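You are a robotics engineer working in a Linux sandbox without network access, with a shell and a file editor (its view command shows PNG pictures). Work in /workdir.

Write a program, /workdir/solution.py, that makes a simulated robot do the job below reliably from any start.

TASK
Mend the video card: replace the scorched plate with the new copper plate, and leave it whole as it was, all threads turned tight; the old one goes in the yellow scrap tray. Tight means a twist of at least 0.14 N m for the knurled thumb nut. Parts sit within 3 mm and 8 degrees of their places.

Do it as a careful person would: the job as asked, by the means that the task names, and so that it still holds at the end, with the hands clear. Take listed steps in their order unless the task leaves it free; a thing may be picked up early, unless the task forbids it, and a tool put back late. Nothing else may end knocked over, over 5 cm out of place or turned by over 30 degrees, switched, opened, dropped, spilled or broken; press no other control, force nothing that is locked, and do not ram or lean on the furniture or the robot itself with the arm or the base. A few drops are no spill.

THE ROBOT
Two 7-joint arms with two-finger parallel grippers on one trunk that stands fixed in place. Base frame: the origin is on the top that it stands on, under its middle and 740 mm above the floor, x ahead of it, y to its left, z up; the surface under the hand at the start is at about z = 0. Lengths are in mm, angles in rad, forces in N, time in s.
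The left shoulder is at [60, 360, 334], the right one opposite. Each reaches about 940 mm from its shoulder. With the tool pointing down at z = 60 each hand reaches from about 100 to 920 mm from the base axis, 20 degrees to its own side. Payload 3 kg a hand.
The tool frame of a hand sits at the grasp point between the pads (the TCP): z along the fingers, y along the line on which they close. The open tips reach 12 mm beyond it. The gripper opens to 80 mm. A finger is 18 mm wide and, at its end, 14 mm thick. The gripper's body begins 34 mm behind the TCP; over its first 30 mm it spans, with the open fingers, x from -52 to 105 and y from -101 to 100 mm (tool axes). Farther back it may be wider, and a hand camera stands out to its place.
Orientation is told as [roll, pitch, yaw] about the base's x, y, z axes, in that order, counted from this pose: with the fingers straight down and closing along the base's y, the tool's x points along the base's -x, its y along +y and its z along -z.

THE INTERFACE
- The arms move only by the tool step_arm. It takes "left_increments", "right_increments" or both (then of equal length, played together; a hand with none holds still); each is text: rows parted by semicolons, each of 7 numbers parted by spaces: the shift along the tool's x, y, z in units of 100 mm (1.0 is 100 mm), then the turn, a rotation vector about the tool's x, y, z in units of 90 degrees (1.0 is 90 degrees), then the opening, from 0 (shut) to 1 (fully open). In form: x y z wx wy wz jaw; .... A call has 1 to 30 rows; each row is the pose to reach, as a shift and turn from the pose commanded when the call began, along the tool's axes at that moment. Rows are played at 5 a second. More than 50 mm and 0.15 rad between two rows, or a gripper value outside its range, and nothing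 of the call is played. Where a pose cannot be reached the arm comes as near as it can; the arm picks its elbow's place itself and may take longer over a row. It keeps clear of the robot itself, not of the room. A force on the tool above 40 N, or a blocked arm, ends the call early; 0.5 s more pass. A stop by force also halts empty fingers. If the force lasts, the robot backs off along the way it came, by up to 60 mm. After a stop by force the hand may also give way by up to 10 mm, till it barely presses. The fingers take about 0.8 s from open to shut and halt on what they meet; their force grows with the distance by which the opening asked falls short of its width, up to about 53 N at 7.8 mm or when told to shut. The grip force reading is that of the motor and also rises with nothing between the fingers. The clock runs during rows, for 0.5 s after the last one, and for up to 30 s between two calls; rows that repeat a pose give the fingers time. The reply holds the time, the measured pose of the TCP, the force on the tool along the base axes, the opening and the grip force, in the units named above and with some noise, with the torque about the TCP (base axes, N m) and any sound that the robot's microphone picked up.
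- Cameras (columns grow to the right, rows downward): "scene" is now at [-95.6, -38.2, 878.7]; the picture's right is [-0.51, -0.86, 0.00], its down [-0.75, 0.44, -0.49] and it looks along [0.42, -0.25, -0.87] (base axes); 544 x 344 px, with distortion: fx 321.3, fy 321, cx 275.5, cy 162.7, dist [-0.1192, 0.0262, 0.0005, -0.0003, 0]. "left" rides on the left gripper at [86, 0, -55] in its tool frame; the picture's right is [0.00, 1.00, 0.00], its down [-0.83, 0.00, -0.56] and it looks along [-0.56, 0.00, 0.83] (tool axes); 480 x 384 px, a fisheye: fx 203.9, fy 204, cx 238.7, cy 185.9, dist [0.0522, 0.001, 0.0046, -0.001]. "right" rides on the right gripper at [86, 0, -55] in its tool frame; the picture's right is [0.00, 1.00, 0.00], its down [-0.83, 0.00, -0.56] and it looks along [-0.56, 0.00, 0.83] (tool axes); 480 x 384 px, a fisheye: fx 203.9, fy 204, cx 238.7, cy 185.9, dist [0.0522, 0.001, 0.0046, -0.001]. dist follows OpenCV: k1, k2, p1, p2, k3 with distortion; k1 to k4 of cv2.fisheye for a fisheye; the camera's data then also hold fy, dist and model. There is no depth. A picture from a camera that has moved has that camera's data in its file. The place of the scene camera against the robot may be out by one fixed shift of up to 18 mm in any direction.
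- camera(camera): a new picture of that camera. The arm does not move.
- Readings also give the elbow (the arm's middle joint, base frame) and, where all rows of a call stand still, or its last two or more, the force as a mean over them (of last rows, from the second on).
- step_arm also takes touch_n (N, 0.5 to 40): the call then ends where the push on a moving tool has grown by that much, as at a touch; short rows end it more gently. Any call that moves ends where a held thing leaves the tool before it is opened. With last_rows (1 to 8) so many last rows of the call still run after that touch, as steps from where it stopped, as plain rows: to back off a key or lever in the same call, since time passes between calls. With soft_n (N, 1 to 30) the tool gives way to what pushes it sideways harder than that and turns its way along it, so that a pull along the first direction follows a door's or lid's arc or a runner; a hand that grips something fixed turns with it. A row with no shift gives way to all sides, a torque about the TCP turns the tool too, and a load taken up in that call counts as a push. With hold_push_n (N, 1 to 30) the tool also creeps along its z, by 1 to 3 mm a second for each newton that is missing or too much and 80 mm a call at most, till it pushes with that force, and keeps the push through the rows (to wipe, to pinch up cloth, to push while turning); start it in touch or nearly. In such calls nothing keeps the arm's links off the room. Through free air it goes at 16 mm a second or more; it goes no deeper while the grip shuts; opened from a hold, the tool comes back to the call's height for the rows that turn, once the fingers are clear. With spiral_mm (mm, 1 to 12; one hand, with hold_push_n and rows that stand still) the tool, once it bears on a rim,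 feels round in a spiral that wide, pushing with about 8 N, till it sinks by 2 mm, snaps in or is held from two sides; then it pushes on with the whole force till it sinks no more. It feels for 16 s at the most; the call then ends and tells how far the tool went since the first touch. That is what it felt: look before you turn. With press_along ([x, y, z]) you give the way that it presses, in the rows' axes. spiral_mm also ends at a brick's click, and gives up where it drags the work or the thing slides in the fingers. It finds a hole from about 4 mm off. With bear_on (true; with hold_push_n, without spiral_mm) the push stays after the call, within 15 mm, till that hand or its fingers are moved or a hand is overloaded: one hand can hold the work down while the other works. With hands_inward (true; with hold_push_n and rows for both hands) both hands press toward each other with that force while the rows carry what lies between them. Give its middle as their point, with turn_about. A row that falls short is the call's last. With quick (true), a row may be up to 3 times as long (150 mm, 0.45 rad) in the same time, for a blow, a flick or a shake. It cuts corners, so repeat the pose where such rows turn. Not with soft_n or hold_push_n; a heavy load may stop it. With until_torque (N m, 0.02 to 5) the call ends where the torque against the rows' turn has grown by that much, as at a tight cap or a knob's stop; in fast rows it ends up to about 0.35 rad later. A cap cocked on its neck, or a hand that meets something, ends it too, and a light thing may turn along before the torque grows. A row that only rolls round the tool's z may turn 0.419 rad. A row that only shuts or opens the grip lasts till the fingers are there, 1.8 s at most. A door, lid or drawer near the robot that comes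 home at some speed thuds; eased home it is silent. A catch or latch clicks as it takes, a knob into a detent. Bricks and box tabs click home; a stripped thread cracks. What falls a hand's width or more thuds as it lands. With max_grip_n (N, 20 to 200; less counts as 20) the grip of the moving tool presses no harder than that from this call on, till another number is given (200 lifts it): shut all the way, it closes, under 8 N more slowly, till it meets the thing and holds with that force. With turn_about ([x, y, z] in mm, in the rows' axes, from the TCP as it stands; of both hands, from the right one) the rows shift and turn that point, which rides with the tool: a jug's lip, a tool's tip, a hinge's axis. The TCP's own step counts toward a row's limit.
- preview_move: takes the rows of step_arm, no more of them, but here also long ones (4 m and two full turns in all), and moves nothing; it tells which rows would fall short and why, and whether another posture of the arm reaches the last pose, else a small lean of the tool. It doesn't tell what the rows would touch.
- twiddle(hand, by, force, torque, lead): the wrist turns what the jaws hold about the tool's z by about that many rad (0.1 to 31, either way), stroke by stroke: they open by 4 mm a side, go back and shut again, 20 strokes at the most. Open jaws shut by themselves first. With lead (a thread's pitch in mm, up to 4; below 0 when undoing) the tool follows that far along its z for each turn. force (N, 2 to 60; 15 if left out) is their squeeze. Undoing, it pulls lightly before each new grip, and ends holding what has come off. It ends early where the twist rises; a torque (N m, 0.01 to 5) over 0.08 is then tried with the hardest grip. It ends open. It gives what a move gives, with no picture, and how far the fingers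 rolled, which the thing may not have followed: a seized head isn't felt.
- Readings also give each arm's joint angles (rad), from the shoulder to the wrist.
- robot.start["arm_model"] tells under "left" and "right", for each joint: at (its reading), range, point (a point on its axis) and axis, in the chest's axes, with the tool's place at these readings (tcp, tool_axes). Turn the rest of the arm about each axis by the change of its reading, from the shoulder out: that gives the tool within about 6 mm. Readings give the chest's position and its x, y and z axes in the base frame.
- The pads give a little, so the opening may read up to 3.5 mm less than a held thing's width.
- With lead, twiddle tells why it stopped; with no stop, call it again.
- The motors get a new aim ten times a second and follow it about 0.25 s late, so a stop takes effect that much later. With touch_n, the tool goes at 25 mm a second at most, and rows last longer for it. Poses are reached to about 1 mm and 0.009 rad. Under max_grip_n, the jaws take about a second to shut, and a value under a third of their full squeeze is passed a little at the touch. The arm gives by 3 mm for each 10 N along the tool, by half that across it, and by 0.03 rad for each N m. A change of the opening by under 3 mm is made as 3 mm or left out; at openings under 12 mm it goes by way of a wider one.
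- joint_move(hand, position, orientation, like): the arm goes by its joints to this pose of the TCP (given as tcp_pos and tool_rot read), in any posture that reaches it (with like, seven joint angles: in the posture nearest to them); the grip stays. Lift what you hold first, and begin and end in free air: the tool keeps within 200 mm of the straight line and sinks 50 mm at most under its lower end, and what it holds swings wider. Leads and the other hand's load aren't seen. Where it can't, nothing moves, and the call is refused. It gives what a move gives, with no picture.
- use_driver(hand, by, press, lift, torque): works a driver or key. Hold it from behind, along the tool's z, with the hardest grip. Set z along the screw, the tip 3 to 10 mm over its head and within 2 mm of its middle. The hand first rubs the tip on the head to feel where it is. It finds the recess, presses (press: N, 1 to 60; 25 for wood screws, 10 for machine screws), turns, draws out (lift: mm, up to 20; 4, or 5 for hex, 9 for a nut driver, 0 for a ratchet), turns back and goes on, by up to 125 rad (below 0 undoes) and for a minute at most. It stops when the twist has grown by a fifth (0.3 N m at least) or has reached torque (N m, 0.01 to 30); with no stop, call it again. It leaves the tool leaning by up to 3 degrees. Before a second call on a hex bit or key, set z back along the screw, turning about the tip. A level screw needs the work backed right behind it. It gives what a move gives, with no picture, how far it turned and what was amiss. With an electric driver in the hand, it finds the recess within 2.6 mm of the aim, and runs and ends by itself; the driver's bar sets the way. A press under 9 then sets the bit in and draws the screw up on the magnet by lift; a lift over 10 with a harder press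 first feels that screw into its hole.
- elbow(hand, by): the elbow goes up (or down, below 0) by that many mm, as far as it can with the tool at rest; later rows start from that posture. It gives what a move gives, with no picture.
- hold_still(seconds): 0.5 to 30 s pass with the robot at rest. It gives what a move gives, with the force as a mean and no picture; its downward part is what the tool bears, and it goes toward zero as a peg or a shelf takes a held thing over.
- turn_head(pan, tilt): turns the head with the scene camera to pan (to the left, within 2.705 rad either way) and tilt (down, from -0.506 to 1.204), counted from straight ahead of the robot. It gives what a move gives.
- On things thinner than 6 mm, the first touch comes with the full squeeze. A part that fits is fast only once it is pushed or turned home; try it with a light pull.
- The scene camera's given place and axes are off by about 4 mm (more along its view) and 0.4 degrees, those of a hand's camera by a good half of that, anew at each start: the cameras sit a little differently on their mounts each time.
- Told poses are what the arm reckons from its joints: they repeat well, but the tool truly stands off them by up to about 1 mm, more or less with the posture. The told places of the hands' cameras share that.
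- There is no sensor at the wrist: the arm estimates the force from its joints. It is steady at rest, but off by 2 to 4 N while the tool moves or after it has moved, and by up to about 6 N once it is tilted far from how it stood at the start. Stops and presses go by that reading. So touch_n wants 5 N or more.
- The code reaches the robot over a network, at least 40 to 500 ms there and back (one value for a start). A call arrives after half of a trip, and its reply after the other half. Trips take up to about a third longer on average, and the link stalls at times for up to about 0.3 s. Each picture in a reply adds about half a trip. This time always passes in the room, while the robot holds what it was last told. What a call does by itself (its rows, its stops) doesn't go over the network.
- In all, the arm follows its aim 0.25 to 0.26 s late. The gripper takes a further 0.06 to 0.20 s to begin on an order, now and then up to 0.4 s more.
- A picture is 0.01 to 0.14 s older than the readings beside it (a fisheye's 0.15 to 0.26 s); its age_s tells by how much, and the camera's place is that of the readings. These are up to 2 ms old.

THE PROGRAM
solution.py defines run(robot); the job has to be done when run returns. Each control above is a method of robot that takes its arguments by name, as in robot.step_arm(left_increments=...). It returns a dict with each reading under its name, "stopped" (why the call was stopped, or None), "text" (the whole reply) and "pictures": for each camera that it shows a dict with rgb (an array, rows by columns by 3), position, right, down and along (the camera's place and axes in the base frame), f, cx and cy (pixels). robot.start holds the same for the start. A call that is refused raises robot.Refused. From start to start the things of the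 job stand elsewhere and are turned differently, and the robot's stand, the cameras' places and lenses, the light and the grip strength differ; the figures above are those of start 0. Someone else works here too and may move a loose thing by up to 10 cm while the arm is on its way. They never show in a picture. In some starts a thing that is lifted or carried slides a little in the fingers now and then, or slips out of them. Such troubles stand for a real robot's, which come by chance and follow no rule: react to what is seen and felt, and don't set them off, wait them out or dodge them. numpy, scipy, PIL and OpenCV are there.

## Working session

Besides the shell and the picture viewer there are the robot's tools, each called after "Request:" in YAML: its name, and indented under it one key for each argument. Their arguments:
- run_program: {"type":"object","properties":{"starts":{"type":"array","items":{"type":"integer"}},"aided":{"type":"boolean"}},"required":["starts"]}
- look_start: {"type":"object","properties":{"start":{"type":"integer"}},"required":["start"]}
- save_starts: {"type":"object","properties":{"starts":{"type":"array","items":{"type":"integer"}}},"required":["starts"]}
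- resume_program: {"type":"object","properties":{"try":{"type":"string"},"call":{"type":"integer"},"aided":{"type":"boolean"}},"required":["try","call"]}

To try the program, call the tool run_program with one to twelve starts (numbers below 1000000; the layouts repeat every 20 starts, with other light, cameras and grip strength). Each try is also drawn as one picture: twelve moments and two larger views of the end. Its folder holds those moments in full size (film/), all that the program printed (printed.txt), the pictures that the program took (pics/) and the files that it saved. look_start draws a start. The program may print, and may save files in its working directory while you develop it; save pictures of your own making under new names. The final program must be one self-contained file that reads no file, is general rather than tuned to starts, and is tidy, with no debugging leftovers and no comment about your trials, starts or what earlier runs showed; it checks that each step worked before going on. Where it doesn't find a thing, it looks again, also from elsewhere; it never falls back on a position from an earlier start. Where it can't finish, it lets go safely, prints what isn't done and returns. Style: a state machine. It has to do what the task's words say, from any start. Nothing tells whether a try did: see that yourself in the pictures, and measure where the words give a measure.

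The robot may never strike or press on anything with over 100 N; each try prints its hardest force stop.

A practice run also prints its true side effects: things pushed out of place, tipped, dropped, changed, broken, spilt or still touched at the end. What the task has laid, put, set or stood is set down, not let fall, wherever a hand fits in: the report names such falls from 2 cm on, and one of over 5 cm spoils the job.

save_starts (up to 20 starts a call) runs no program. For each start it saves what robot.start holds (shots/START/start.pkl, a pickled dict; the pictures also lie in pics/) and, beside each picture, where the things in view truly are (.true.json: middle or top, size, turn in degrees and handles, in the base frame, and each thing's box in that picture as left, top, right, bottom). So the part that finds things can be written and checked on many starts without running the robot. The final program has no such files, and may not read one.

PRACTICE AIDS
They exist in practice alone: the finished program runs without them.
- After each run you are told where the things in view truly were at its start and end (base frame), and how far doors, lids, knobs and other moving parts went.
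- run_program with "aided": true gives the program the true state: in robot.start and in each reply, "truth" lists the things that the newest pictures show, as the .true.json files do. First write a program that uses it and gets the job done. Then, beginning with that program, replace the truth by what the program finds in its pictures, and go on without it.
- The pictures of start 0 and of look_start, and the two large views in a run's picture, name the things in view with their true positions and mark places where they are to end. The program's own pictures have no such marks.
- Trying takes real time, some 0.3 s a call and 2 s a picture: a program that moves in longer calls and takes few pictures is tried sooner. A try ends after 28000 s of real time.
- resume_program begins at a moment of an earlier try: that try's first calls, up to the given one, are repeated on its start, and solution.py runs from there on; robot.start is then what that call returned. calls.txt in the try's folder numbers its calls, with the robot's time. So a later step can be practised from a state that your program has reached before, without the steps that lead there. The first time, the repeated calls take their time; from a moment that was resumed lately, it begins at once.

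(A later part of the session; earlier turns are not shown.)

```bash
cd /workdir && cat src/10_geometry.py src/20_kinematics.py src/30_planner.py
```

```text
"""Mends a video card: swaps the scorched plate under its cooler for the new copper plate.

Lengths are in mm, angles in rad, forces in N. A pose is a 4 x 4 matrix in the base frame.
"""
import contextlib
import copy
import enum
import itertools
import math

import cv2
import numpy as np
from scipy.sparse.csgraph import dijkstra
from scipy.spatial.transform import Rotation

# ----------------------------------------------------------------------------- geometry

FINGERS_DOWN = np.diag([-1.0, 1.0, -1.0, 1.0])
inv = np.linalg.inv
norm = np.linalg.norm


def wrap(angle, period=2 * math.pi):
    return (angle + period / 2) % period - period / 2


def pose(position=(0, 0, 0), turn=(0, 0, 0)):
    matrix = np.eye(4)
    matrix[:3, :3] = Rotation.from_rotvec(np.asarray(turn, float)).as_matrix()
    matrix[:3, 3] = position
    return matrix


def level(x, y, z=0.0, yaw=0.0):
    return pose((x, y, z), (0, 0, yaw))


def shifted(matrix, x=0.0, y=0.0, z=0.0):
    return level(x, y, z) @ matrix


def at_height(matrix, z):
    return shifted(matrix, z=z - matrix[2, 3])


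def yaw_of(matrix):
    return math.atan2(matrix[1, 0], matrix[0, 0])


def tilt_of(matrix):
    return math.acos(min(1.0, abs(matrix[2, 2])))


def turn_of(matrix):
    return Rotation.from_matrix(matrix[:3, :3]).as_rotvec()


def carry(matrix, points):
    """Points given in the frame of a pose, in the frame that the pose is given in."""
    return np.asarray(points, float) @ matrix[:3, :3].T + matrix[:3, 3]


def carry_each(matrices, points):
    return np.array([carry(matrix, points) for matrix in matrices])


def gap(a, b):
    """Distance and angle between two poses."""
    between = inv(a) @ b
    return norm(between[:3, 3]), norm(turn_of(between))


def blend(a, b, share):
    between = inv(a) @ b
    return a @ pose(between[:3, 3] * share, turn_of(between) * share)


def densify(path, step, turn_step):
    """The poses after the first along a path, no more than a step apart."""
    poses = []
    for a, b in zip(path, path[1:]):
        distance, angle = gap(a, b)
        count = max(1, math.ceil(distance / step - 1e-6), math.ceil(angle / turn_step - 1e-6))
        poses += [blend(a, b, i / count) for i in range(1, count + 1)]
    return poses


def grid(xs, ys, z=0.0):
    return np.stack(np.broadcast_arrays(*np.meshgrid(xs, ys), z), -1)


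class Box:
    """A solid block, given by the pose of the middle of its top and its size."""

    def __init__(self, top, size):
        self.half = np.array(size, float) / 2
        self.to_box = inv(top @ level(0, 0, -self.half[2]))
        self.top = top[2, 3] + np.abs(top[2, :2]) @ self.half[:2]

    def distance(self, points):
        beyond = np.abs(carry(self.to_box, points)) - self.half
        return norm(np.maximum(beyond, 0), axis=-1) + np.minimum(beyond.max(-1), 0)

    def ground_distance(self, points):
        return norm(np.maximum(np.abs(carry(self.to_box, points)[..., :2]) - self.half[:2], 0), axis=-1)


# ----------------------------------------------------------------------------- the robot's shape

SIDE = {'right': 1.0, 'left': -1.0}
JOINT_OFFSETS = [(0, 0, 0), (0, 0, -1), (0, 316, 1), (82.5, 0, 1), (-82.5, 384, -1), (0, 0, 1), (88, 0, 1)]
JOINT_SIGNS = np.array([1, 1, 1, -1, 1, -1, 1])
TOOL_LENGTH = 207.0
JOINT_LOW = np.array([-2.862, -1.728, -2.862, 0.105, -2.862, -0.576, -3.648])
JOINT_HIGH = np.array([2.862, 1.728, 2.862, 3.037, 2.862, 3.124, 2.077])

# Balls (x, y, z, radius) that cover each link in its own frame; the last frame is the tool's.
LINK_BALLS = [
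    [(0, -80, 0, 58), (0, -30, 0, 60), (0, -10, -60, 58), (0, 0, -120, 58), (0, 0, -170, 58)],
    [(0, 0, 30, 60), (0, 0, 80, 58), (0, -60, 15, 58), (0, -120, 0, 58), (0, -170, 0, 58)],
    [(0, 0, -60, 55), (0, 0, -100, 58), (40, 25, -35, 55), (82, 60, 0, 55), (82, 20, 0, 55)],
    [(0, 0, 20, 55), (0, 0, 60, 55), (-40, 35, 25, 55), (-82, 95, 0, 58), (-82, 60, 0, 55)],
    [(0, 0, -220, 58), (0, 45, -180, 48), (0, 75, -135, 35), (0, 85, -95, 35), (0, 90, -55, 38),
     (0, 55, 0, 50), (0, 80, 0, 50)],
    [(0, 0, 0, 50), (0, 0, -15, 48), (45, 15, 0, 50), (88, 35, 0, 48), (88, -10, 0, 48)],
    [],
    [(0, 0, -130, 46), (87, 0, -63, 22), (70, 0, -90, 18), (45, 0, -115, 22)]
    + [(0, y, z, 31) for y in (-72, -36, 0, 36, 72) for z in (-82, -65)],
]
BALL_LINK = np.array([link for link, balls in enumerate(LINK_BALLS) for _ in balls])
BALL_CENTRE = np.array([ball[:3] for balls in LINK_BALLS for ball in balls], float)
BALL_RADIUS = np.array([ball[3] for balls in LINK_BALLS for ball in balls], float)


def other(hand):
    return 'left' if hand == 'right' else 'right'


def shoulder(hand):
    return np.array([60.0, -360.0 * SIDE[hand], 334.0])


def about_z(angle):
    cos, sin = np.cos(angle), np.sin(angle)
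    matrix = np.zeros(np.shape(angle) + (3, 3))
    matrix[..., 0, 0], matrix[..., 0, 1], matrix[..., 1, 0], matrix[..., 1, 1] = cos, -sin, sin, cos
    matrix[..., 2, 2] = 1
    return matrix


def about_x(quarters):
    return np.array([[1.0, 0, 0], [0, 1 - abs(quarters), -quarters], [0, quarters, 1 - abs(quarters)]])


def mirrored(hand, matrix):
    """The left arm is the right one's mirror image: turns a pose of the one into that of the other."""
    mirror = np.diag([1.0, SIDE[hand], 1.0, 1.0])
    return mirror @ matrix @ mirror


def link_frames(joints):
    """Origins and axes of the right arm's seven links and its tool, for any array of postures."""
    angles = np.asarray(joints, float) * JOINT_SIGNS + [0, 0, 0, 0, 0, math.pi, math.pi]
    origin = np.broadcast_to(shoulder('right'), angles.shape[:-1] + (3,))
    rotation = np.eye(3)
    origins, rotations = [], []
    for index, (across, along, quarters) in enumerate(JOINT_OFFSETS):
        origin = origin + rotation @ np.array([across, -along * quarters, 0.0])
        rotation = rotation @ about_x(quarters) @ about_z(angles[..., index])
        origins.append(origin)
        rotations.append(rotation)
    origins.append(origin + rotation[..., 2] * TOOL_LENGTH)
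    return np.stack(origins, -2), np.stack(rotations + [rotation], -3)


def tool_pose(hand, joints):
    origins, rotations = link_frames(joints)
    matrix = level(*origins[-1])
    matrix[:3, :3] = rotations[-1]
    return mirrored(hand, matrix)


def arm_shape(hand, joints, load=np.zeros((1, 3))):
    """The centres of an arm's balls, the places of points in its tool's frame, and the downward part of its z."""
    origins, rotations = link_frames(joints)
    side = (1, SIDE[hand], 1)
    balls = origins[..., BALL_LINK, :] + (rotations[..., BALL_LINK, :, :] * BALL_CENTRE[:, None, :]).sum(-1)
    points = origins[..., -1:, :] + (load * side) @ np.swapaxes(rotations[..., -1, :, :], -1, -2)
    return balls * side, points * side, -rotations[..., -1, 2, 2]


def postures_at(hand, tool, wrist_step=0.04):
    """The arm's postures that give a tool pose, swept over the last joint's range."""
    tool = mirrored(hand, tool)
    q7 = np.arange(JOINT_LOW[6], JOINT_HIGH[6], wrist_step)
    wrist = tool[:3, :3] @ about_z(-q7 - math.pi) @ about_x(-1)
    wrist_point = tool[:3, 3] - tool[:3, 2] * TOOL_LENGTH - 88 * wrist[..., 0]
    back = np.einsum('nij,ni->nj', wrist, shoulder('right') - wrist_point)
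    upper, fore = math.hypot(316, 82.5), math.hypot(384, 82.5)
    cosine = (upper ** 2 + fore ** 2 - (back * back).sum(-1)) / (2 * upper * fore)
    q4 = math.pi + math.atan2(82.5, 316) + math.atan2(82.5, 384) - np.arccos(np.clip(cosine, -1, 1))
    across = 82.5 - 82.5 * np.cos(q4) + 316 * np.sin(q4)
    along = -384 - 316 * np.cos(q4) - 82.5 * np.sin(q4)
    sine = back[:, 2] / across
    exists = (np.abs(cosine) < 1) & (np.abs(sine) < 1)
    first = np.arcsin(np.clip(sine, -1, 1))
    found = []
    for q5 in (first, wrap(math.pi - first)):
        q6 = np.arctan2(along, across * np.cos(q5)) - np.arctan2(back[:, 1], back[:, 0])
        rest = wrist @ about_z(-q6) @ about_x(-1) @ about_z(-q5) @ about_x(1) @ about_z(q4) @ about_x(-1)
        q2 = np.arccos(np.clip(rest[:, 2, 2], -1, 1))
        for sign in (1, -1):
            q1 = np.arctan2(sign * rest[:, 1, 2], sign * rest[:, 0, 2])
            q3 = np.arctan2(sign * rest[:, 2, 1], -sign * rest[:, 2, 0])
            bend = wrap(math.pi - q6 - 1.27) + 1.27
            found.append(np.stack([q1, sign * q2, q3, q4, q5, bend, q7], -1)[exists])
    found = np.concatenate(found)
    return found[((found > JOINT_LOW) & (found < JOINT_HIGH)).all(-1)]


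def least_motion(jacobian, error):
    square = np.swapaxes(jacobian, 1, 2) @ jacobian + 1e-5 * np.eye(6)
    return (jacobian @ np.linalg.solve(square, error[..., None]))[..., 0]


def follow(hand, postures, tools):
    """How postures go on along close tool poses with the least joint motion; nan where they can't."""
    joints = np.array(postures, float)
    course = np.full((len(joints), len(tools), 7), np.nan)
    alive = np.arange(len(joints))
    for index, tool in enumerate(mirrored(hand, np.array(tools))):
        moving = alive
        for _ in range(12):
            now = joints[moving]
            origins, rotations = link_frames(now)
            twist = tool[:3, :3] @ np.swapaxes(rotations[:, -1], 1, 2)
            turn = (twist[:, [2, 0, 1], [1, 2, 0]] - twist[:, [1, 2, 0], [2, 0, 1]]) / 2
            error = np.concatenate([(tool[:3, 3] - origins[:, -1]) / 1000, turn], -1)
            axes = rotations[:, :7, :, 2] * JOINT_SIGNS[:, None]
            jacobian = np.concatenate([np.cross(axes, origins[:, -1:] - origins[:, :7]) / 1000, axes], -1)
            step = least_motion(jacobian, error)
            stuck = ((now <= JOINT_LOW) & (step < 0)) | ((now >= JOINT_HIGH) & (step > 0))
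            if stuck.any():
                step = least_motion(jacobian * ~stuck[..., None], error)
            size = np.abs(step).max(-1)
            joints[moving] = np.clip(now + step / np.maximum(size / 0.2, 1)[:, None], JOINT_LOW, JOINT_HIGH)
            moving = moving[(size > 0.05) | (norm(error, axis=-1) > 0.02)]
            if not len(moving):
                break
        alive = np.setdiff1d(alive, moving)
        if not len(alive):
            break
        course[alive, index] = joints[alive]
    return course


# ----------------------------------------------------------------------------- keeping clear

BASE_KEEP_OUT = 94.0
MAST_BAR = Box(level(-16, 0, 104), (178, 54, 18))
BASE_FEET = [Box(level(10, y, 80), (210, 190, 80)) for y in (-360, 360)]
NEAR_BALLS, FAR_BALLS, MOVING_BALLS, HAND_BALLS = BALL_LINK <= 2, BALL_LINK >= 4, BALL_LINK >= 2, BALL_LINK == 7
SELF_PAIRS = (BALL_LINK[NEAR_BALLS, None] < 2) | (BALL_LINK[FAR_BALLS] > 4)
SELF_GAPS = BALL_RADIUS[NEAR_BALLS, None] + BALL_RADIUS[FAR_BALLS] + np.where(BALL_LINK[FAR_BALLS] == 5, 11, 19)
UNSEEN_HEIGHT = 285.0
WORK_RADIUS = 470.0
TRAVEL_HEIGHT = 115.0
TRAVEL_TILT = 0.75
AMPLE_SLACK = 16.0
WRIST_ROOM = 206.0
JOINT_WEIGHTS = np.array([1, 1, 1, 1, 0.7, 0.7, 0.25])


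def distances(a, b):
    square = (a * a).sum(-1)[..., :, None] + (b * b).sum(-1)[..., None, :] - 2 * a @ np.swapaxes(b, -1, -2)
    return np.sqrt(np.maximum(square, 0))


def mast_distance(points):
    x, y, z = np.moveaxis(points, -1, 0)
    radius = np.hypot(x, y)
    foot = np.hypot(np.maximum(radius - 50, 0), np.maximum(z - 48, 0))
    neck = np.hypot(np.maximum(radius - 40, 0), np.maximum(z - 120, 0))
    pole = np.hypot(x + 0.22 * np.maximum(z - 100, 0), y) - 28
    return np.minimum(np.minimum(foot, neck), np.minimum(pole, MAST_BAR.distance(points)))


def raised(hand, tool, rise):
    """A tool's pose lifted straight up. It leans where the wrist would come too near the shoulder."""
    top = shifted(tool, z=rise)
    out = (carry(top, (0, 0, -TOOL_LENGTH)) - shoulder(hand)) * (1, 1, 0)
    lean = min(min(rise, top[2, 3] - 70) / 100, (WRIST_ROOM - norm(out)) / TOOL_LENGTH)
    return pose(top[:3, 3], max(lean, 0.0) * np.cross((0, 0, 1), out) / norm(out)) @ level(*-top[:3, 3]) @ top


def way_up(hand, tool):
    """Poses from a tool's up to the height of travel."""
    rise = max(TRAVEL_HEIGHT - tool[2, 3], 35)
    return [raised(hand, tool, rise * share) for share in (0, 0.5, 1)]


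class Room:
    """What the arms keep clear of: the robot itself, the table and the things seen on it.

    Away from the place of work, and everywhere until that has been seen, they stay high.
    """

    def __init__(self):
        self.work = None
        self.tall = []
        self.low = {}
        self.joints = {}
        self.load = np.zeros((0, 3))
        self.passed = {hand: np.zeros((0, 7)) for hand in SIDE}

    def tall_slack(self, balls, radius):
        """By how many mm balls are clear of the robot's fixed parts and the tall things, beyond the margins."""
        parts = [mast_distance(balls) - 7]
        for side in SIDE:
            column = norm(balls[..., :2] - shoulder(side)[:2], axis=-1) - BASE_KEEP_OUT
            parts.append(np.maximum(column, balls[..., 2] - 190))
        parts += [foot.distance(balls) - 20 for foot in BASE_FEET]
        parts += [solid.distance(balls) - 8 for solid in self.tall]
        return (np.minimum.reduce(parts) - radius).min(-1)

    def fixed_slack(self, balls, radius):
        """The same for all that doesn't move."""
        underside = balls[..., 2] - radius
        seen = -1000.0 if self.work is None else WORK_RADIUS - norm(balls[..., :2] - self.work, axis=-1) - radius
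        parts = [np.maximum(underside - UNSEEN_HEIGHT, seen), 4 * (underside - 12)]
        parts += [5 * (solid.distance(balls) - radius) for solid in self.low.values()]
        return np.minimum(np.minimum.reduce(parts).min(-1), self.tall_slack(balls, radius))

    def hand_slack(self, tools):
        return self.fixed_slack(carry_each(tools, BALL_CENTRE[HAND_BALLS]), BALL_RADIUS[HAND_BALLS])

    def slack(self, hand, joints, travelling=False):
        """By how many mm postures are clear of everything, beyond the margins."""
        joints = np.asarray(joints, float)
        balls, held, down = arm_shape(hand, np.nan_to_num(joints), np.vstack([(0, 0, 0), self.load]))
        moving, radius = balls[..., MOVING_BALLS, :], BALL_RADIUS[MOVING_BALLS]
        own = distances(balls[..., NEAR_BALLS, :], balls[..., FAR_BALLS, :]) - SELF_GAPS
        partner = arm_shape(other(hand), self.joints[other(hand)])[0]
        ends = np.sort(200 * np.minimum(joints - JOINT_LOW, JOINT_HIGH - joints) - 8, -1)
        parts = [
            ends[..., 0] if travelling else np.maximum(ends[..., 0], np.minimum(ends[..., 1] - 10, 3)),
            100 * (joints[..., 3] - 0.5),
            own[..., SELF_PAIRS].min(-1),
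            ((distances(moving, partner) - BALL_RADIUS).min(-1) - radius - 25).min(-1),
            self.fixed_slack(moving, radius),
        ]
        if travelling:
            tcp = held[..., 0, :]
            parts += [self.fixed_slack(held, np.r_[20.0, np.zeros(len(self.load))]), 3 * (tcp[..., 2] - TRAVEL_HEIGHT + 12)]
            parts += [300 * (down - math.cos(TRAVEL_TILT))] + [solid.distance(tcp) - 55 for solid in self.tall]
        return np.where(np.isnan(joints).any(-1), -1000.0, np.minimum.reduce(parts))

    def slack_along(self, hand, postures, tools):
        return self.slack(hand, follow(hand, postures, tools)).min(-1)

    def starts_for(self, hand, tools, most=24):
        """Postures at the first of close tool poses that can follow the rest, with their least slack."""
        postures = postures_at(hand, tools[0])
        postures = postures[np.abs(postures[:, 2]) < 2.3]
        slack = self.slack(hand, postures, travelling=True)
        postures, slack = postures[slack > 0], slack[slack > 0]
        keep = np.unique(np.linspace(0, len(postures) - 1, min(most, len(postures))).astype(int))
        postures, slack = postures[keep], slack[keep]
        if len(postures) and len(tools) > 1:
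            slack = np.minimum(slack, self.slack_along(hand, postures, tools[1:]))
        return postures[slack > 0], slack[slack > 0]

    def plans(self, hand, options, wanted, from_here=False):
        """The best of the (cost, path, detail) options, which come cheapest first, as (posture, path, detail)."""
        joints, found, effort = self.joints[hand], [], 0
        least = -4.0 if from_here else 0.0
        for cost, path, detail in options:
            better = sum(merit > AMPLE_SLACK - cost - 3 for _, merit, *_ in found)
            if better >= wanted or effort > (25 if better else 60 if found else 120):
                break
            tools = densify(path, 30, 0.3)
            if self.hand_slack(tools or path).min() <= least:
                continue
            effort += 1
            if from_here:
                postures, slack = joints[None], self.slack_along(hand, [joints], tools)
            else:
                postures, slack = self.starts_for(hand, path[:1] + tools)
            if len(slack) and slack.max() > least:
                merit = np.minimum(slack, AMPLE_SLACK) + 0.02 * np.minimum(slack, 60) - cost
                score = merit - 1.5 * np.abs(postures - joints) @ JOINT_WEIGHTS
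                found.append((score.max(), merit.max(), postures[score.argmax()], path, detail))
        return [item[2:] for item in sorted(found, key=lambda item: -item[0])]

    def can_stand(self, hand, tool):
        return self.hand_slack([tool])[0] > 0 and (self.slack(hand, postures_at(hand, tool, 0.08)) > 0).any()

    def can_reach(self, hand, tool):
        """Whether the arm can come down to a tool's pose from the height of travel."""
        path = way_up(hand, tool)[::-1]
        return self.hand_slack(path).min() > 0 and len(self.starts_for(hand, path[:1] + densify(path, 30, 0.3))[0]) > 0

    def free_between(self, hand, a, b):
        span = np.abs(b - a).max()
        share = np.linspace(0, 1, 3 + int(span / 0.04))
        slack = self.slack(hand, a + share[:, None] * (b - a), travelling=True)
        near_ends = np.minimum(min(slack[0] - 2, 0) + 40 * span * share,
                               min(slack[-1] - 2, 0) + 40 * span * (1 - share))
        return (slack >= np.minimum(near_ends, 15)).all()

    def waypoints(self, hand, start, goal, seed):
        """Free postures round two ends and between them, the more and the farther out the higher the seed."""
        chance = np.random.default_rng(seed)
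        ends = [tool_pose(hand, start), tool_pose(hand, goal)]
        lifted = [follow(hand, [end], [shifted(tool, z=30 * i) for i in range(1, 9)])[0]
                  for end, tool in zip((start, goal), ends)]
        groups = [(4, column[1::2]) for column in lifted]
        for end in (start, goal):
            groups += [(12, end + chance.normal(0, spread, (150, 7))) for spread in (0.1, 0.25)]
        between = []
        for share in chance.random(80 + 80 * seed):
            position = ends[0][:3, 3] + share * (ends[1] - ends[0])[:3, 3] + chance.normal(0, 140 + 40 * seed, 3)
            position[2] = max(position[2], TRAVEL_HEIGHT + 50 * chance.random())
            tool = pose(position, chance.normal(0, (0.25, 0.25, 0))) @ level(0, 0, 0, 7 * chance.random()) @ FINGERS_DOWN
            between.append(postures_at(hand, tool, 0.1))
        between = chance.permutation(np.concatenate(between))[:1200 + 1200 * seed]
        between[:, 6] = start[6] + chance.uniform(-0.2, 1.2, len(between)) * (goal - start)[6]
        between[:, 6] += chance.normal(0, 0.4 + 0.3 * seed, len(between))
        groups.append((220 + 120 * seed, between))
        return np.concatenate([group[self.slack(hand, group, travelling=True) > 16][:count] for count, group in groups])

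    def route(self, hand, start, goal, seed=0):
        """Postures that lead from one to another by straight joint moves, or None."""
        if seed == 0 and self.free_between(hand, start, goal):
            return [goal]
        passed = self.passed[hand][-60:]
        passed = passed[self.slack(hand, passed, travelling=True) > 16]
        nodes = np.vstack([start, goal, passed, self.waypoints(hand, start, goal, seed)])
        length = norm((nodes[:, None] - nodes) * JOINT_WEIGHTS, axis=-1)
        cost = length + 0.3 * length ** 2 + 0.3
        cost[0, 1] = 0
        free = set()
        for _ in range(600):
            before = dijkstra(cost, indices=0, return_predecessors=True)[1]
            if before[1] < 0:
                return None
            chain = [1]
            while chain[0] != 0:
                chain.insert(0, before[chain[0]])
            edges = [edge for edge in zip(chain, chain[1:]) if edge not in free]
            for i, j in edges:
                if self.free_between(hand, nodes[i], nodes[j]):
                    free.add((i, j))
                else:
                    cost[i, j] = cost[j, i] = 0
            if free.issuperset(edges):
                self.passed[hand] = np.unique(np.vstack([passed, nodes[chain]]), axis=0)
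                return list(nodes[chain[1:]])
        return None

    def height_under(self, points, margin):
        """The top of the highest low thing near each point."""
        tops = [np.where(solid.ground_distance(points) < margin, solid.top, 0.0) for solid in self.low.values()]
        return np.maximum.reduce(tops + [np.zeros(points.shape[:-1])])

    def skim(self, path, underside):
        """A path's poses, each set as low as lets points of the tool's frame pass over the things on the table."""
        tools = path[:1] + densify(path, 20, 0.2)
        points = carry_each(tools, underside)
        lifts = (np.maximum(self.height_under(points, 30) + 11, 38) - points[..., 2]).max(-1)
        heights = np.array([tool[2, 3] for tool in tools]) + lifts
        steps = np.arange(len(tools))
        heights = (heights - 15 * np.abs(steps[:, None] - steps)).max(-1)
        return [at_height(tool, z) for tool, z in zip(tools, heights)]
```

```bash
cd /workdir && cat src/40_arm.py src/55_things.py
```

```text
# ----------------------------------------------------------------------------- moving an arm

REST = np.array([-1.2, -0.15, 0.0, 1.9, 0.0, 1.8, -0.8])
ROLL_STEP = 0.4
HOP = 0.4
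FULL_GRIP = 200


class Trouble(Exception):
    """A step did not work out; the job looks again and tries anew."""


class NoWay(Trouble):
    """The arm can't get to where it is needed."""


class Bumped(Trouble):
    """The arm has met something on a way that seemed free."""


def rows_text(start, rows):
    """(pose, opening) rows as the robot takes them, with turns that count on past a half turn."""
    lines, before = [], np.zeros(3)
    for tool, jaw in rows:
        step = inv(start) @ tool
        turn = turn_of(step)
        axis = turn / max(norm(turn), 1e-9)
        before = min((turn, turn - 2 * math.pi * axis), key=lambda choice: norm(choice - before))
        lines.append(' '.join('%.5f' % value for value in (*step[:3, 3] / 100, *before / (math.pi / 2), jaw)))
    return '; '.join(lines)


def rolled(tool, angle, rise=0.0):
    """Close poses that roll the tool about its z by an angle while it rises."""
    count = math.ceil(abs(angle) / ROLL_STEP)
    return [shifted(tool @ pose(turn=(0, 0, angle * i / count)), z=rise * i / count) for i in range(1, count + 1)]


class Arm:
    """One arm: its readings, the pose it was last told, its camera and its moves."""

    def __init__(self, robot, hand, room):
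        self.robot, self.hand, self.room = robot, hand, room
        self.take(robot.start)
        self.aim = self.tool.copy()
        self.jaw = min(1.0, self.width / 80)
        self.lens_shift, self.calibrated = np.zeros(6), False
        self.whites = [white_of(robot.start['pictures'][hand])]

    def take(self, reply):
        def reading(name):
            return np.array(reply[f'{self.hand}_{name}'], float)

        self.stopped = reply['stopped']
        self.tool = pose(reading('tcp_pos'), Rotation.from_euler('xyz', reading('tool_rot')).as_rotvec()) @ FINGERS_DOWN
        self.force = reading('mean force' if f'{self.hand}_mean force' in reply else 'force')
        self.twist = reading('moment')[2]
        self.width = float(reading('grip_width'))
        self.joints = self.room.joints[self.hand] = reading('joint angles')

    def look(self):
        picture = self.robot.camera(camera=self.hand)['pictures'][self.hand]
        if self.tool[2, 3] > UNSEEN_HEIGHT:
            self.whites.append(white_of(picture))
        return View(picture, self.lens_shift, self.tool, self.width, np.median(self.whites, 0))

    def play(self, rows, **options):
        """Plays (pose, opening) rows; tells whether the arm got to the last one."""
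        for first in range(0, len(rows), 30):
            part = rows[first:first + 30]
            self.take(self.robot.step_arm(**{self.hand + '_increments': rows_text(self.aim, part)}, **options))
            self.aim, self.jaw = part[-1]
            distance, angle = gap(self.aim, self.tool)
            if self.stopped or distance > 6 or angle > 0.06:
                self.aim = self.tool.copy()
                return False
        return True

    def move(self, *path, speed=120.0, jaw=None, rest=0, **options):
        jaw = self.jaw if jaw is None else jaw
        tools = densify([self.aim, *path], speed / 5, 0.14)
        return self.play([(tool, jaw) for tool in tools + tools[-1:] * rest], **options)

    def set_jaw(self, width, **options):
        return self.play([(self.aim, min(1.0, width / 80))] * 3, **options)

    def settle(self, target, lever=10.0, close=0.35):
        """Corrects the aim till the tool stands at a pose that it is near, coming down on it each time."""
        for _ in range(5):
            miss = inv(self.tool) @ target
            ends = np.array([(-lever, 0, 0), (lever, 0, 0)])
            if norm((carry(miss, ends) - ends) * (1, 1, 0.6), axis=-1).max() < close:
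                return
            aim = self.aim @ blend(np.eye(4), miss, 0.65)
            if not self.move(shifted(aim, z=4), aim, speed=40, rest=1):
                raise Trouble('the hand did not get to its place')

    def lower(self, depth, force=5.0, speed=15.0):
        """Goes straight down till it touches; tells whether it did."""
        self.move(shifted(self.aim, z=-depth), speed=speed, touch_n=force)
        return bool(self.stopped)

    def feel_round(self, radius, force=5.0):
        """Bears down and feels round in a spiral for the opening that the held thing fits."""
        down = self.aim[2, :3] * -1
        self.play([(self.aim, self.jaw)] * 3, hold_push_n=force, spiral_mm=radius, press_along=down.tolist())
        self.aim = self.tool.copy()

    def hover(self, tool, rise, **options):
        """Goes up or down to a height over a pose."""
        now = self.aim[2, 3] - tool[2, 3]
        rises = np.linspace(now, rise, 2 + int(abs(rise - now) / 22))[1:]
        return self.move(*(raised(self.hand, tool, height) for height in rises), **options)

    def rise(self, height=TRAVEL_HEIGHT):
        if self.aim[2, 3] < height - 1:
            self.hover(self.aim, height - self.aim[2, 3])

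    def can_follow(self, path):
        rows = densify([self.aim, *path], 400, 1.5)
        if len(rows) > 30:
            rows = rows[:3] + rows[3:-3:math.ceil((len(rows) - 6) / 24)] + rows[-3:]
        text = rows_text(self.aim, [(tool, self.jaw) for tool in rows])
        return 'would fall short' not in self.robot.preview_move(**{self.hand + '_increments': text})['text']

    def hop(self, joints):
        tool = tool_pose(self.hand, joints)
        angles = Rotation.from_matrix((tool @ FINGERS_DOWN)[:3, :3]).as_euler('xyz')
        try:
            self.take(self.robot.joint_move(hand=self.hand, position=tool[:3, 3].tolist(),
                                            orientation=angles.tolist(), like=joints.tolist()))
        except self.robot.Refused:
            return False
        arrived = not self.stopped and gap(tool, self.tool)[0] < 6
        self.aim = tool if arrived else self.tool.copy()
        if self.stopped:
            raise Bumped('the arm met something on its way')
        return arrived and norm(np.subtract(*link_frames([joints, self.joints])[0]), axis=-1).max() < 35

    def travel(self, goal):
        """Goes to a posture through free air, in hops short enough to keep to the route; tells whether it got there."""
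        for seed in range(3):
            route = self.room.route(self.hand, self.joints, goal, seed)
            if route is None:
                continue
            hops = []
            for a, b in zip([self.joints] + route, route):
                count = max(1, math.ceil(np.abs((b - a) * JOINT_WEIGHTS).max() / HOP))
                hops += [a + (b - a) * i / count for i in range(1, count + 1)]
            if all(self.hop(joints) for joints in hops):
                return True
        return False

    def stand_by(self):
        self.rise()
        return self.travel(REST)

    def get_ready(self, options, wanted=6):
        """Travels to the start of the best (cost, path, detail) option that it can follow; gives the detail."""
        self.rise()
        for posture, path, detail in self.room.plans(self.hand, options, wanted)[:5]:
            if self.travel(posture) and self.can_follow(path):
                return detail
        raise NoWay('the arm found no way')

    def way_on(self, options):
        """The detail of the best option that the arm can follow as it stands."""
        for _, path, detail in self.room.plans(self.hand, options, 3, from_here=True)[:8]:
            if self.can_follow(path):
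                return detail
        raise NoWay('the arm found no way on')


# ----------------------------------------------------------------------------- the things of the job

STUD_SPACING = 86.0
STUD_TOP = 65.5
COOLER_TOP = 52.0
SEAT_TOP = 20.0
NUT_TOP = 76.0
HOLDER_TOP = 19.0
TRAY_FLOOR = 4.0
LEAFLET_WIDTH = 420.0
LEAFLET_LEAN = 0.47


def cooler_outline():
    rim = rectangle(160, 58, 4)
    sides, ends = rim[rim[:, 2] == 0], rim[(rim[:, 2] != 0) & (np.abs(rim[:, 1]) > 11)]
    fans = [wall(circle(x, 22.6, 32, -1), 0, np.nan) for x in (-33, 33)]
    return np.vstack([wall(sides, 0, -10.5), wall(ends, 0, np.nan), *fans])


def grip_pose(yaw, along, depth, pitch):
    """The tool in a part's frame, with its camera's side raised by pitch and its tips so deep under the top."""
    tip = 12 * math.cos(pitch) + 9 * abs(math.sin(pitch))
    return level(0, 0, 0, yaw) @ level(along, 0, tip - depth) @ FINGERS_DOWN @ pose(turn=(0, pitch, 0))


class Kind:
    """A kind of thing: its size, its top face, the turn that leaves it the same, its looks and its grips.

    A thing's pose is that of the middle of its top. A grip is given as (cost, shift along it, pitch).
    """

    def __init__(self, size, face, period, outline, channel, colour, depth=0.0, opening=80.0, grips=(), sure=0.45):
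        self.size, self.face, self.period = size, face, period
        self.outline, self.channel, self.colour = outline, channel, colour
        self.depth, self.opening, self.sure = depth, opening, sure
        self.grips = [(cost, grip_pose(yaw, along, depth, pitch)) for cost, along, pitch in grips
                      for yaw in self.same_looks()]
        self.underside = grid(*(np.linspace(-side, side, 2 + side // 20) / 2 for side in size[:2]), -size[2]).reshape(-1, 3)
        self.body = np.vstack([self.underside * (1, 1, share) for share in (0, 0.5, 1)])

    def same_looks(self):
        return np.arange(0, 2 * math.pi - 0.01, self.period or math.pi / 6)

    def fit(self, views, place, spread=LYING_FLAT, reach=6.0):
        """The pose near a guess that fits the views, and how sure it is that this thing lies there."""
        spread = tuple(spread[:5]) + (spread[5] if self.period else 1e-5,)
        place, quality = fit_outline(views, self.outline, self.channel, place, spread, reach)
        face = carry(place, grid(*(np.linspace(-side, side, 8) / 2 for side in self.face)))
        return place, quality * min(1.0, float(mean_of(colour_at(views, self.colour, face), least=8)) / 0.45)

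    def guesses(self, views, near, z, reach, count=4):
        """Poses at a height round a point where a patch of the thing's colour has about its shape."""
        step = max(2.0, self.face[1] / 12)
        offsets = np.arange(-reach - self.face[0], reach + self.face[0], step)
        points = grid(near[0] + offsets, near[1] + offsets, z)
        seen = mean_of(colour_at(views, self.colour, points), 0).astype(np.float32)
        half = math.ceil(0.75 * self.face[0] / step) + 3
        patch = grid(*[np.arange(-half, half + 1) * step] * 2)
        yaws, scores = np.arange(0, max(self.period, 0.1), 0.13), []
        for yaw in yaws:
            beyond = (np.abs(carry(level(0, 0, 0, -yaw), patch)[..., :2]) - np.array(self.face) / 2).max(-1)
            inside, round_it = beyond < 0, (beyond > step) & (beyond < 4 * step)
            scores.append(cv2.filter2D(seen, -1, (inside / inside.sum() - round_it / round_it.sum()).astype(np.float32)))
        score = np.max(scores, 0) * (norm(points[..., :2] - near[:2], axis=-1) < reach)
        for _ in range(count):
            cell = np.unravel_index(score.argmax(), score.shape)
            if score[cell] < 0.12:
                return
            yield level(*points[cell], yaws[np.argmax([layer[cell] for layer in scores])])
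            score[norm(points - points[cell], axis=-1) < 0.7 * self.face[0]] = 0

    def find(self, views, near, z, reach, spread=LYING_FLAT):
        """The pose of the thing within reach of a point, or None."""
        fits = [self.fit(views, guess, spread, 8.0) for guess in self.guesses(views, near, z, reach)]
        place, quality = max(fits, key=lambda fit: fit[1], default=(None, 0.0))
        return place if quality > self.sure else None


NUT_OUTLINE = np.vstack([wall(circle(0, 9.9, 24), 0, 0), wall(circle(0, 2.6, 8, -1), 0, 0)])
PLATE_GRIPS = [(0, 0, 0.0), (5, 0, 0.2), (10, 0, 0.4), (14, 0, 0.5), (18, 0, 0.58)]
COOLER = Kind((188, 58, 32), (160, 58), math.pi, cooler_outline(), redness, red, 28.0, 80.0,
              [(0, 0, 0.15), (3, 12, 0.2), (6, 24, 0.25), (10, 36, 0.3)])
NUT = Kind((20, 20, 24), (17, 17), 0, NUT_OUTLINE, whiteness, pale, 20.0, 38.0, [(0, 0, 0.0), (5, 0, -0.12), (9, 0, 0.25)], 0.6)
NEW_PLATE = Kind((40, 40, 6), (40, 40), math.pi / 2, wall(rectangle(40, 40, 3), 0, -6), warmth, copper,
                 4.5, 51.0, PLATE_GRIPS)
OLD_PLATE = Kind((40, 40, 6), (40, 40), math.pi / 2, wall(rectangle(40, 40, 3), 0, np.nan), warmth, brown,
                 4.5, 51.0, PLATE_GRIPS)
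TRAY = Kind((104, 104, 24), (104, 104), math.pi / 2, wall(rectangle(104, 104, 8), 0, -24), yellowness, yellow)


class Part:
    """A loose thing: where it was last seen, where it was when first picked up, and how far it has been dealt with."""

    def __init__(self, name, kind, room):
        self.name, self.kind, self.room = name, kind, room
        self.place = self.home = None
        self.loose = self.fitted = self.tight = False

    def put(self, place):
        self.place = place
        self.room.low[self.name] = Box(place, self.kind.size)

    def is_at(self, place, within):
        return norm(self.place[:3, 3] - place[:3, 3]) < within

    def is_parked(self):
        return self.place[2, 3] < self.kind.size[2] + 4


def red_patches(view):
    """Where a view shows large red patches on a blue ground, the likeliest first."""
    count, labels = cv2.connectedComponents(cv2.dilate(red(view).astype(np.uint8), np.ones((3, 3))))
    found = []
    for label in range(1, count):
        pixels = np.argwhere(labels == label)[:, ::-1]
        middle = view.on_plane(pixels.mean(0), COOLER_TOP)
        if len(pixels) > 25 and norm(middle[:2]) < 900:
            ground = mean_of(colour_at([view], blue, middle * (1, 1, 0) + grid(*[np.linspace(-130, 130, 14)] * 2)))
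            found.append((len(pixels) * (float(ground) + 0.02), middle))
    return [middle for _, middle in sorted(found, key=lambda item: -item[0])]


def find_leaflet(views, card):
    """The pose of the middle of the leaflet's lower edge, with y pointing behind it, or None.

    Seen from the front it is a pale band of known width with the coloured table before and beside it.
    """
    step, half = 5.0, LEAFLET_WIDTH / 2
    offsets = np.arange(-600, 600, step)
    x, y = np.moveaxis(grid(np.arange(-56, 57) * step, np.arange(-8, 9) * step)[..., :2], -1, 0)
    band = (np.abs(x) < half) & (y > 0) & (y < 30)
    before = (np.abs(x) < half) & (y < 0) & (y > -30)
    beside = (np.abs(x) > half + 12) & (np.abs(y - 5) < 20)
    ground = grid(offsets, offsets)
    seen = mean_of(colour_at(views, paper, carry(card, ground)), 0).astype(np.float32)
    best, best_score = None, 0.45
    for yaw in np.arange(-0.7, 0.7, 0.02):
        cells = (carry(level(0, 0, 0, yaw), ground)[..., :2] - offsets[0]) / step
        turned = cv2.remap(seen, cells.astype(np.float32), None, cv2.INTER_LINEAR)
        inside, *outside = (cv2.filter2D(turned, -1, (part / part.sum()).astype(np.float32))
                            for part in (band, before, beside & (x < 0), beside & (x > 0)))
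        score = inside - outside[0] - 0.25 * (outside[1] + outside[2])
        score *= (np.abs(ground[..., 0]) < 250) & (np.abs(ground[..., 1] - 210) < 160)
        cell = np.unravel_index(score.argmax(), score.shape)
        if score[cell] > best_score:
            best, best_score = card @ level(0, 0, 0, yaw) @ level(*ground[cell]), score[cell]
    return best


def leaflet_solids(edge):
    face = edge @ pose(turn=(-LEAFLET_LEAN, 0, 0)) @ level(0, 10, 300)
    return [Box(face, (LEAFLET_WIDTH + 30, 20, 300)), Box(edge @ level(0, 170, 268), (LEAFLET_WIDTH + 30, 70, 268))]


def card_solids(card):
    solids = {'board': Box(card @ level(0, 0, 18), (262, 86, 18))}
    for end in (-1, 1):
        solids[f'stud {end}'] = Box(card @ level(end * STUD_SPACING, 0, STUD_TOP), (4, 4, STUD_TOP))
        solids[f'bracket {end}'] = Box(card @ level(end * 99, 0, 28), (4, 76, 28))
    return solids
```

```bash
cd /workdir && cat src/60_handling.py
```

```text
# ----------------------------------------------------------------------------- looking round and handling parts

OVERVIEW_HEIGHT = 325.0
HAND_UNDERSIDE = np.vstack([grid((-30, 0, 30), np.linspace(-100, 100, 9), -34).reshape(-1, 3),
                            grid((-9, 9), (-40, -20, 20, 40), 12).reshape(-1, 3), [(87, 0, -41), (105, 0, -41)]])
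DETOURS = [(0, 0), (4, 60), (4, -60), (8, 130), (8, -130)]
THREAD_PITCH = 0.7
FLAT_ANGLE = math.pi / 4


def underside_with(part, grip):
    """The lowest points of the hand and of the part that it holds, in the tool's frame."""
    return np.vstack([HAND_UNDERSIDE, carry(inv(grip), part.kind.underside)])


def cheapest_first(options):
    return sorted(options, key=lambda option: option[0])


class Handling:
    """The working arm's skills: to look round, and to pick up, carry, set down, insert and turn parts."""

    def __init__(self, arm, room):
        self.arm, self.room = arm, room
        self.carried = None
        self.held = np.eye(4)
        self.pocket = np.eye(4)
        self.chance = np.random.default_rng(0)
        self.variety = 0.0

    def varied(self, options):
        """Options by their cost, which after a trouble is shaken a little so that the next try differs."""
        return cheapest_first((cost + self.variety * self.chance.random(), *rest) for cost, *rest in options)

    def look_round(self, centre, height):
        """Views of a point from above it, or as near as the arm gets, with the hand turned four ways."""
        arm, options = self.arm, []
        yaw, offsets = yaw_of(arm.tool @ FINGERS_DOWN), (0, -40, 40, -90, 90, -150, 150)
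        for x, y, turn, lift in itertools.product(offsets, offsets, (0, -1, 1), (0, 50)):
            tool = level(centre[0] + x, centre[1] + y, height + lift, yaw + turn) @ FINGERS_DOWN
            options.append((math.hypot(x, y) * 25 / height + abs(turn) + lift / 5, [tool], None))
        arm.get_ready(self.varied(options), wanted=3)
        arm.set_jaw(80)
        views, stand = [arm.look()], arm.joints
        for turn in (1, 2, 3, -1, -2, -3):
            posture = stand + np.eye(7)[6] * turn * 1.35 * np.sign(stand[6] + 0.8)
            if len(views) < 4 and self.room.slack(arm.hand, posture, travelling=True) > 0 and arm.travel(posture):
                arm.set_jaw(80)
                views.append(arm.look())
        return views

    def clears_rim(self, tool):
        """The plate's pocket has notches for the fingers only on two sides."""
        local = inv(self.pocket) @ tool
        return norm(local[:3, 3]) > 20 or abs(local[1, 1]) > 0.9

    def choices(self, part, grips, targets, start=None):
        """Grips and targets that the hand has room for, as (cost, want of room, grip, target, first and last pose)."""
        for grip_cost, grip in grips:
            first = part.place @ grip if start is None else start
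            if start is None and not (self.clears_rim(first) and self.room.can_reach(self.arm.hand, first)):
                continue
            lasts = [target @ grip for _, target in targets]
            for (target_cost, target), last, slack in zip(targets, lasts, self.room.hand_slack(lasts)):
                want = max(0.0, AMPLE_SLACK - slack)
                if slack > (0 if start is None else -4) and self.clears_rim(last):
                    yield grip_cost + target_cost + want + 3 * gap(first, last)[1], want, grip, target, first, last

    def skims(self, part, grips, targets, start=None):
        """The ways to bring a part low over the table, from where it lies or from a tool's pose that holds it."""
        room, hand = self.room, self.arm.hand
        choices = [(cost + detour_cost, detour, *rest) for cost, *rest in self.choices(part, grips, targets, start)
                   for detour_cost, detour in DETOURS]
        for cost, detour, want, grip, target, first, last in self.varied(choices)[:2500]:
            chord = last[:2, 3] - first[:2, 3]
            aside = np.array([-chord[1], chord[0]]) * detour / max(norm(chord), 60)
            way = room.skim([first, shifted(blend(first, last, 0.5), *aside), last], underside_with(part, grip))
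            if room.tall_slack(carry_each(way, carry(inv(grip), part.kind.body)), -2.0).min() > 0:
                lead_in = way_up(hand, first)[::-1] if start is None else [first]
                yield cost - want, lead_in + way + way_up(hand, last), (grip, target, way)

    def lifts(self, part, targets):
        """The ways to lift a part high, with grips that can come down on a target from there."""
        room, hand, usable = self.room, self.arm.hand, []
        for cost, _, grip, target, first, last in self.varied(self.choices(part, part.kind.grips, targets))[:600]:
            if not any(grip is other_grip for other_grip in usable) and room.can_reach(hand, last):
                usable.append(grip)
                yield cost, way_up(hand, first)[::-1], (grip, target, None)

    def confirm(self, part, within=7.0):
        """Looks whether a part lies where it is thought to, and notes its exact place."""
        place, quality = part.kind.fit([self.arm.look()], part.place)
        distance, angle = gap(place, part.place)
        if quality < part.kind.sure or distance > within or angle > 0.15:
            raise Trouble(f'the {part.name} is not where it was')
        part.place = place

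    def straddle(self, part, grip):
        """From above a part, brings the open fingers round it."""
        arm, kind = self.arm, part.kind
        arm.hover(part.place @ grip, kind.depth + 22, jaw=kind.opening / 80, rest=2)
        self.confirm(part)
        target = part.place @ grip
        arm.hover(target, kind.depth + 10)
        if not arm.hover(target, 0, speed=20, rest=1, touch_n=7):
            raise Trouble(f'the fingers met something at the {part.name}')
        arm.settle(target, close=0.5)

    def holds(self, kind):
        return kind.size[1] - 5 < self.arm.width < kind.size[1] + 3

    def fetch(self, part, targets):
        """Picks a part up with a grip that lets it be brought to one of the targets."""
        arm, kind = self.arm, part.kind
        self.room.low.pop(part.name, None)
        try:
            try:
                grip = arm.get_ready(self.skims(part, kind.grips, targets))[0]
            except NoWay:
                grip = arm.get_ready(self.lifts(part, targets))[0]
            self.straddle(part, grip)
            arm.set_jaw(0, max_grip_n=FULL_GRIP)
            if not self.holds(kind):
                raise Trouble(f'the fingers missed the {part.name}')
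        finally:
            part.put(part.place)
        del self.room.low[part.name]
        self.carried, part.fitted = part, False
        if part.home is None:
            part.home = part.place
        place, quality = kind.fit([arm.look()], part.place, reach=4.0)
        self.held = inv(arm.tool) @ (place if quality > kind.sure else part.place)
        start = arm.aim
        if not arm.move(*self.room.skim([start], underside_with(part, grip)), speed=25, rest=1, touch_n=14) and self.holds(kind):
            arm.lower(arm.aim[2, 3] - start[2, 3] + 1)
            self.release()
            part.loose = False
            raise Trouble(f'the {part.name} does not come away')
        self.check_hold()

    def check_hold(self):
        part = self.carried
        part.place = self.arm.tool @ self.held
        if not self.holds(part.kind):
            self.carried = None
            raise Trouble(f'the {part.name} slipped out of the fingers')

    def slide(self):
        """Looks at the held part and notes how it sits; gives how far it has slid, inf where that doesn't show."""
        kind, before = self.carried.kind, self.arm.tool @ self.held
        place, quality = kind.fit([self.arm.look()], before, ANY_POSE if kind is COOLER else LYING_FLAT, 8.0)
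        if quality < kind.sure:
            return math.inf
        self.held = inv(self.arm.tool) @ place
        return norm(carry(place, kind.underside) - carry(before, kind.underside), axis=-1).max()

    def bring(self, targets):
        """Carries the held part to above one of the targets, and gives that."""
        arm, part, grip = self.arm, self.carried, inv(self.held)
        try:
            _, target, way = arm.way_on(self.skims(part, [(0, grip)], targets, arm.aim))
        except NoWay:
            self.room.load = carry(self.held, part.kind.body)
            try:
                target = arm.get_ready(self.varied((cost, way_up(arm.hand, target @ grip)[::-1], target)
                                                   for cost, target in targets if self.clears_rim(target @ grip)))
            finally:
                self.room.load = np.zeros((0, 3))
            way = self.room.skim([target @ grip], underside_with(part, grip))
        arrived = arm.move(*way, speed=110, rest=2)
        self.check_hold()
        if not arrived:
            raise Trouble(f'the {self.carried.name} was held up on its way')
        return target

    def height_over(self, target):
        return (self.arm.tool @ self.held)[2, 3] - target[2, 3]

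    def set_down(self, target):
        """Lowers the held part till it stands on something, and lets go."""
        arm = self.arm
        touched = arm.lower(max(1.0, self.height_over(target) - 10), 6, speed=25) or arm.lower(25, 6, speed=12)
        self.check_hold()
        if not touched or self.height_over(target) > 11:
            self.room.low[f'blocked {len(self.room.low)}'] = Box(target, self.carried.kind.size)
            raise Trouble(f'the {self.carried.name} did not come to stand')
        self.release()

    def open_fingers(self):
        """Opens the fingers clear of whatever may be between them."""
        self.arm.set_jaw(max(self.arm.width + 11, NUT.opening))

    def release(self):
        arm, part = self.arm, self.carried
        part.put(arm.tool @ self.held)
        self.carried = None
        arm.set_jaw(part.kind.opening)
        arm.hover(arm.aim, part.kind.depth + 22, speed=60, rest=2)

    def insert(self, target, entry, play):
        """Lowers the held part into a seat that begins so high above its target; tells whether it is home."""
        arm, kind = self.arm, self.carried.kind
        ready = shifted(target, z=entry + 4) @ inv(self.held)
        arm.move(shifted(ready, z=4), ready, speed=40, rest=1, touch_n=7)
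        arm.settle(ready, lever=kind.size[0] / 2)
        if not arm.lower(min(entry + 8, 12), speed=8) and entry > 4:
            arm.lower(entry - 4, speed=15)
        self.check_hold()
        if self.height_over(target) > play:
            arm.feel_round(3)
            self.check_hold()
        return self.height_over(target) <= play

    def take_up_turning(self, nut, way):
        """Brings the open fingers round a nut with as much room to turn as can be had; gives the stroke."""
        options = []
        for flats, yaw in itertools.product(range(1, 6), np.linspace(0, 2 * math.pi, 48, endpoint=False)):
            grip, stroke = grip_pose(yaw, 0, NUT.depth, 0), way * flats * FLAT_ANGLE
            tool = nut.place @ grip
            options.append((24 / flats, way_up(self.arm.hand, tool)[::-1] + rolled(tool, stroke), (grip, stroke)))
        grip, stroke = self.arm.get_ready(self.varied(options))
        self.straddle(nut, grip)
        return stroke

    def turn(self, start, stroke, squeeze, **options):
        """Shuts the fingers on the nut and turns it, following its thread; gives how far the hand rolled."""
        arm = self.arm
        tools = [start] + rolled(start, stroke, -stroke * THREAD_PITCH / (2 * math.pi))
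        arm.play([(tool, 0.0) for tool in tools + tools[-1:]], max_grip_n=squeeze, **options)
        if not self.holds(NUT):
            raise Trouble('the fingers missed the nut')
        return wrap(turn_of(inv(start) @ arm.tool)[2] - stroke / 2) + stroke / 2

    def wind_back(self, start, turned):
        """Opens the fingers and rolls back; gives the start of the next stroke."""
        arm, jaw = self.arm, 32 / 80
        start = shifted(start, z=-turned * THREAD_PITCH / (2 * math.pi))
        tools = rolled(start, turned)[::-1] if abs(turned) > 0.01 else []
        if not arm.play([(arm.aim, jaw)] + [(tool, jaw) for tool in tools + [start]]):
            raise Trouble('the hand was held up at the nut')
        return start
```

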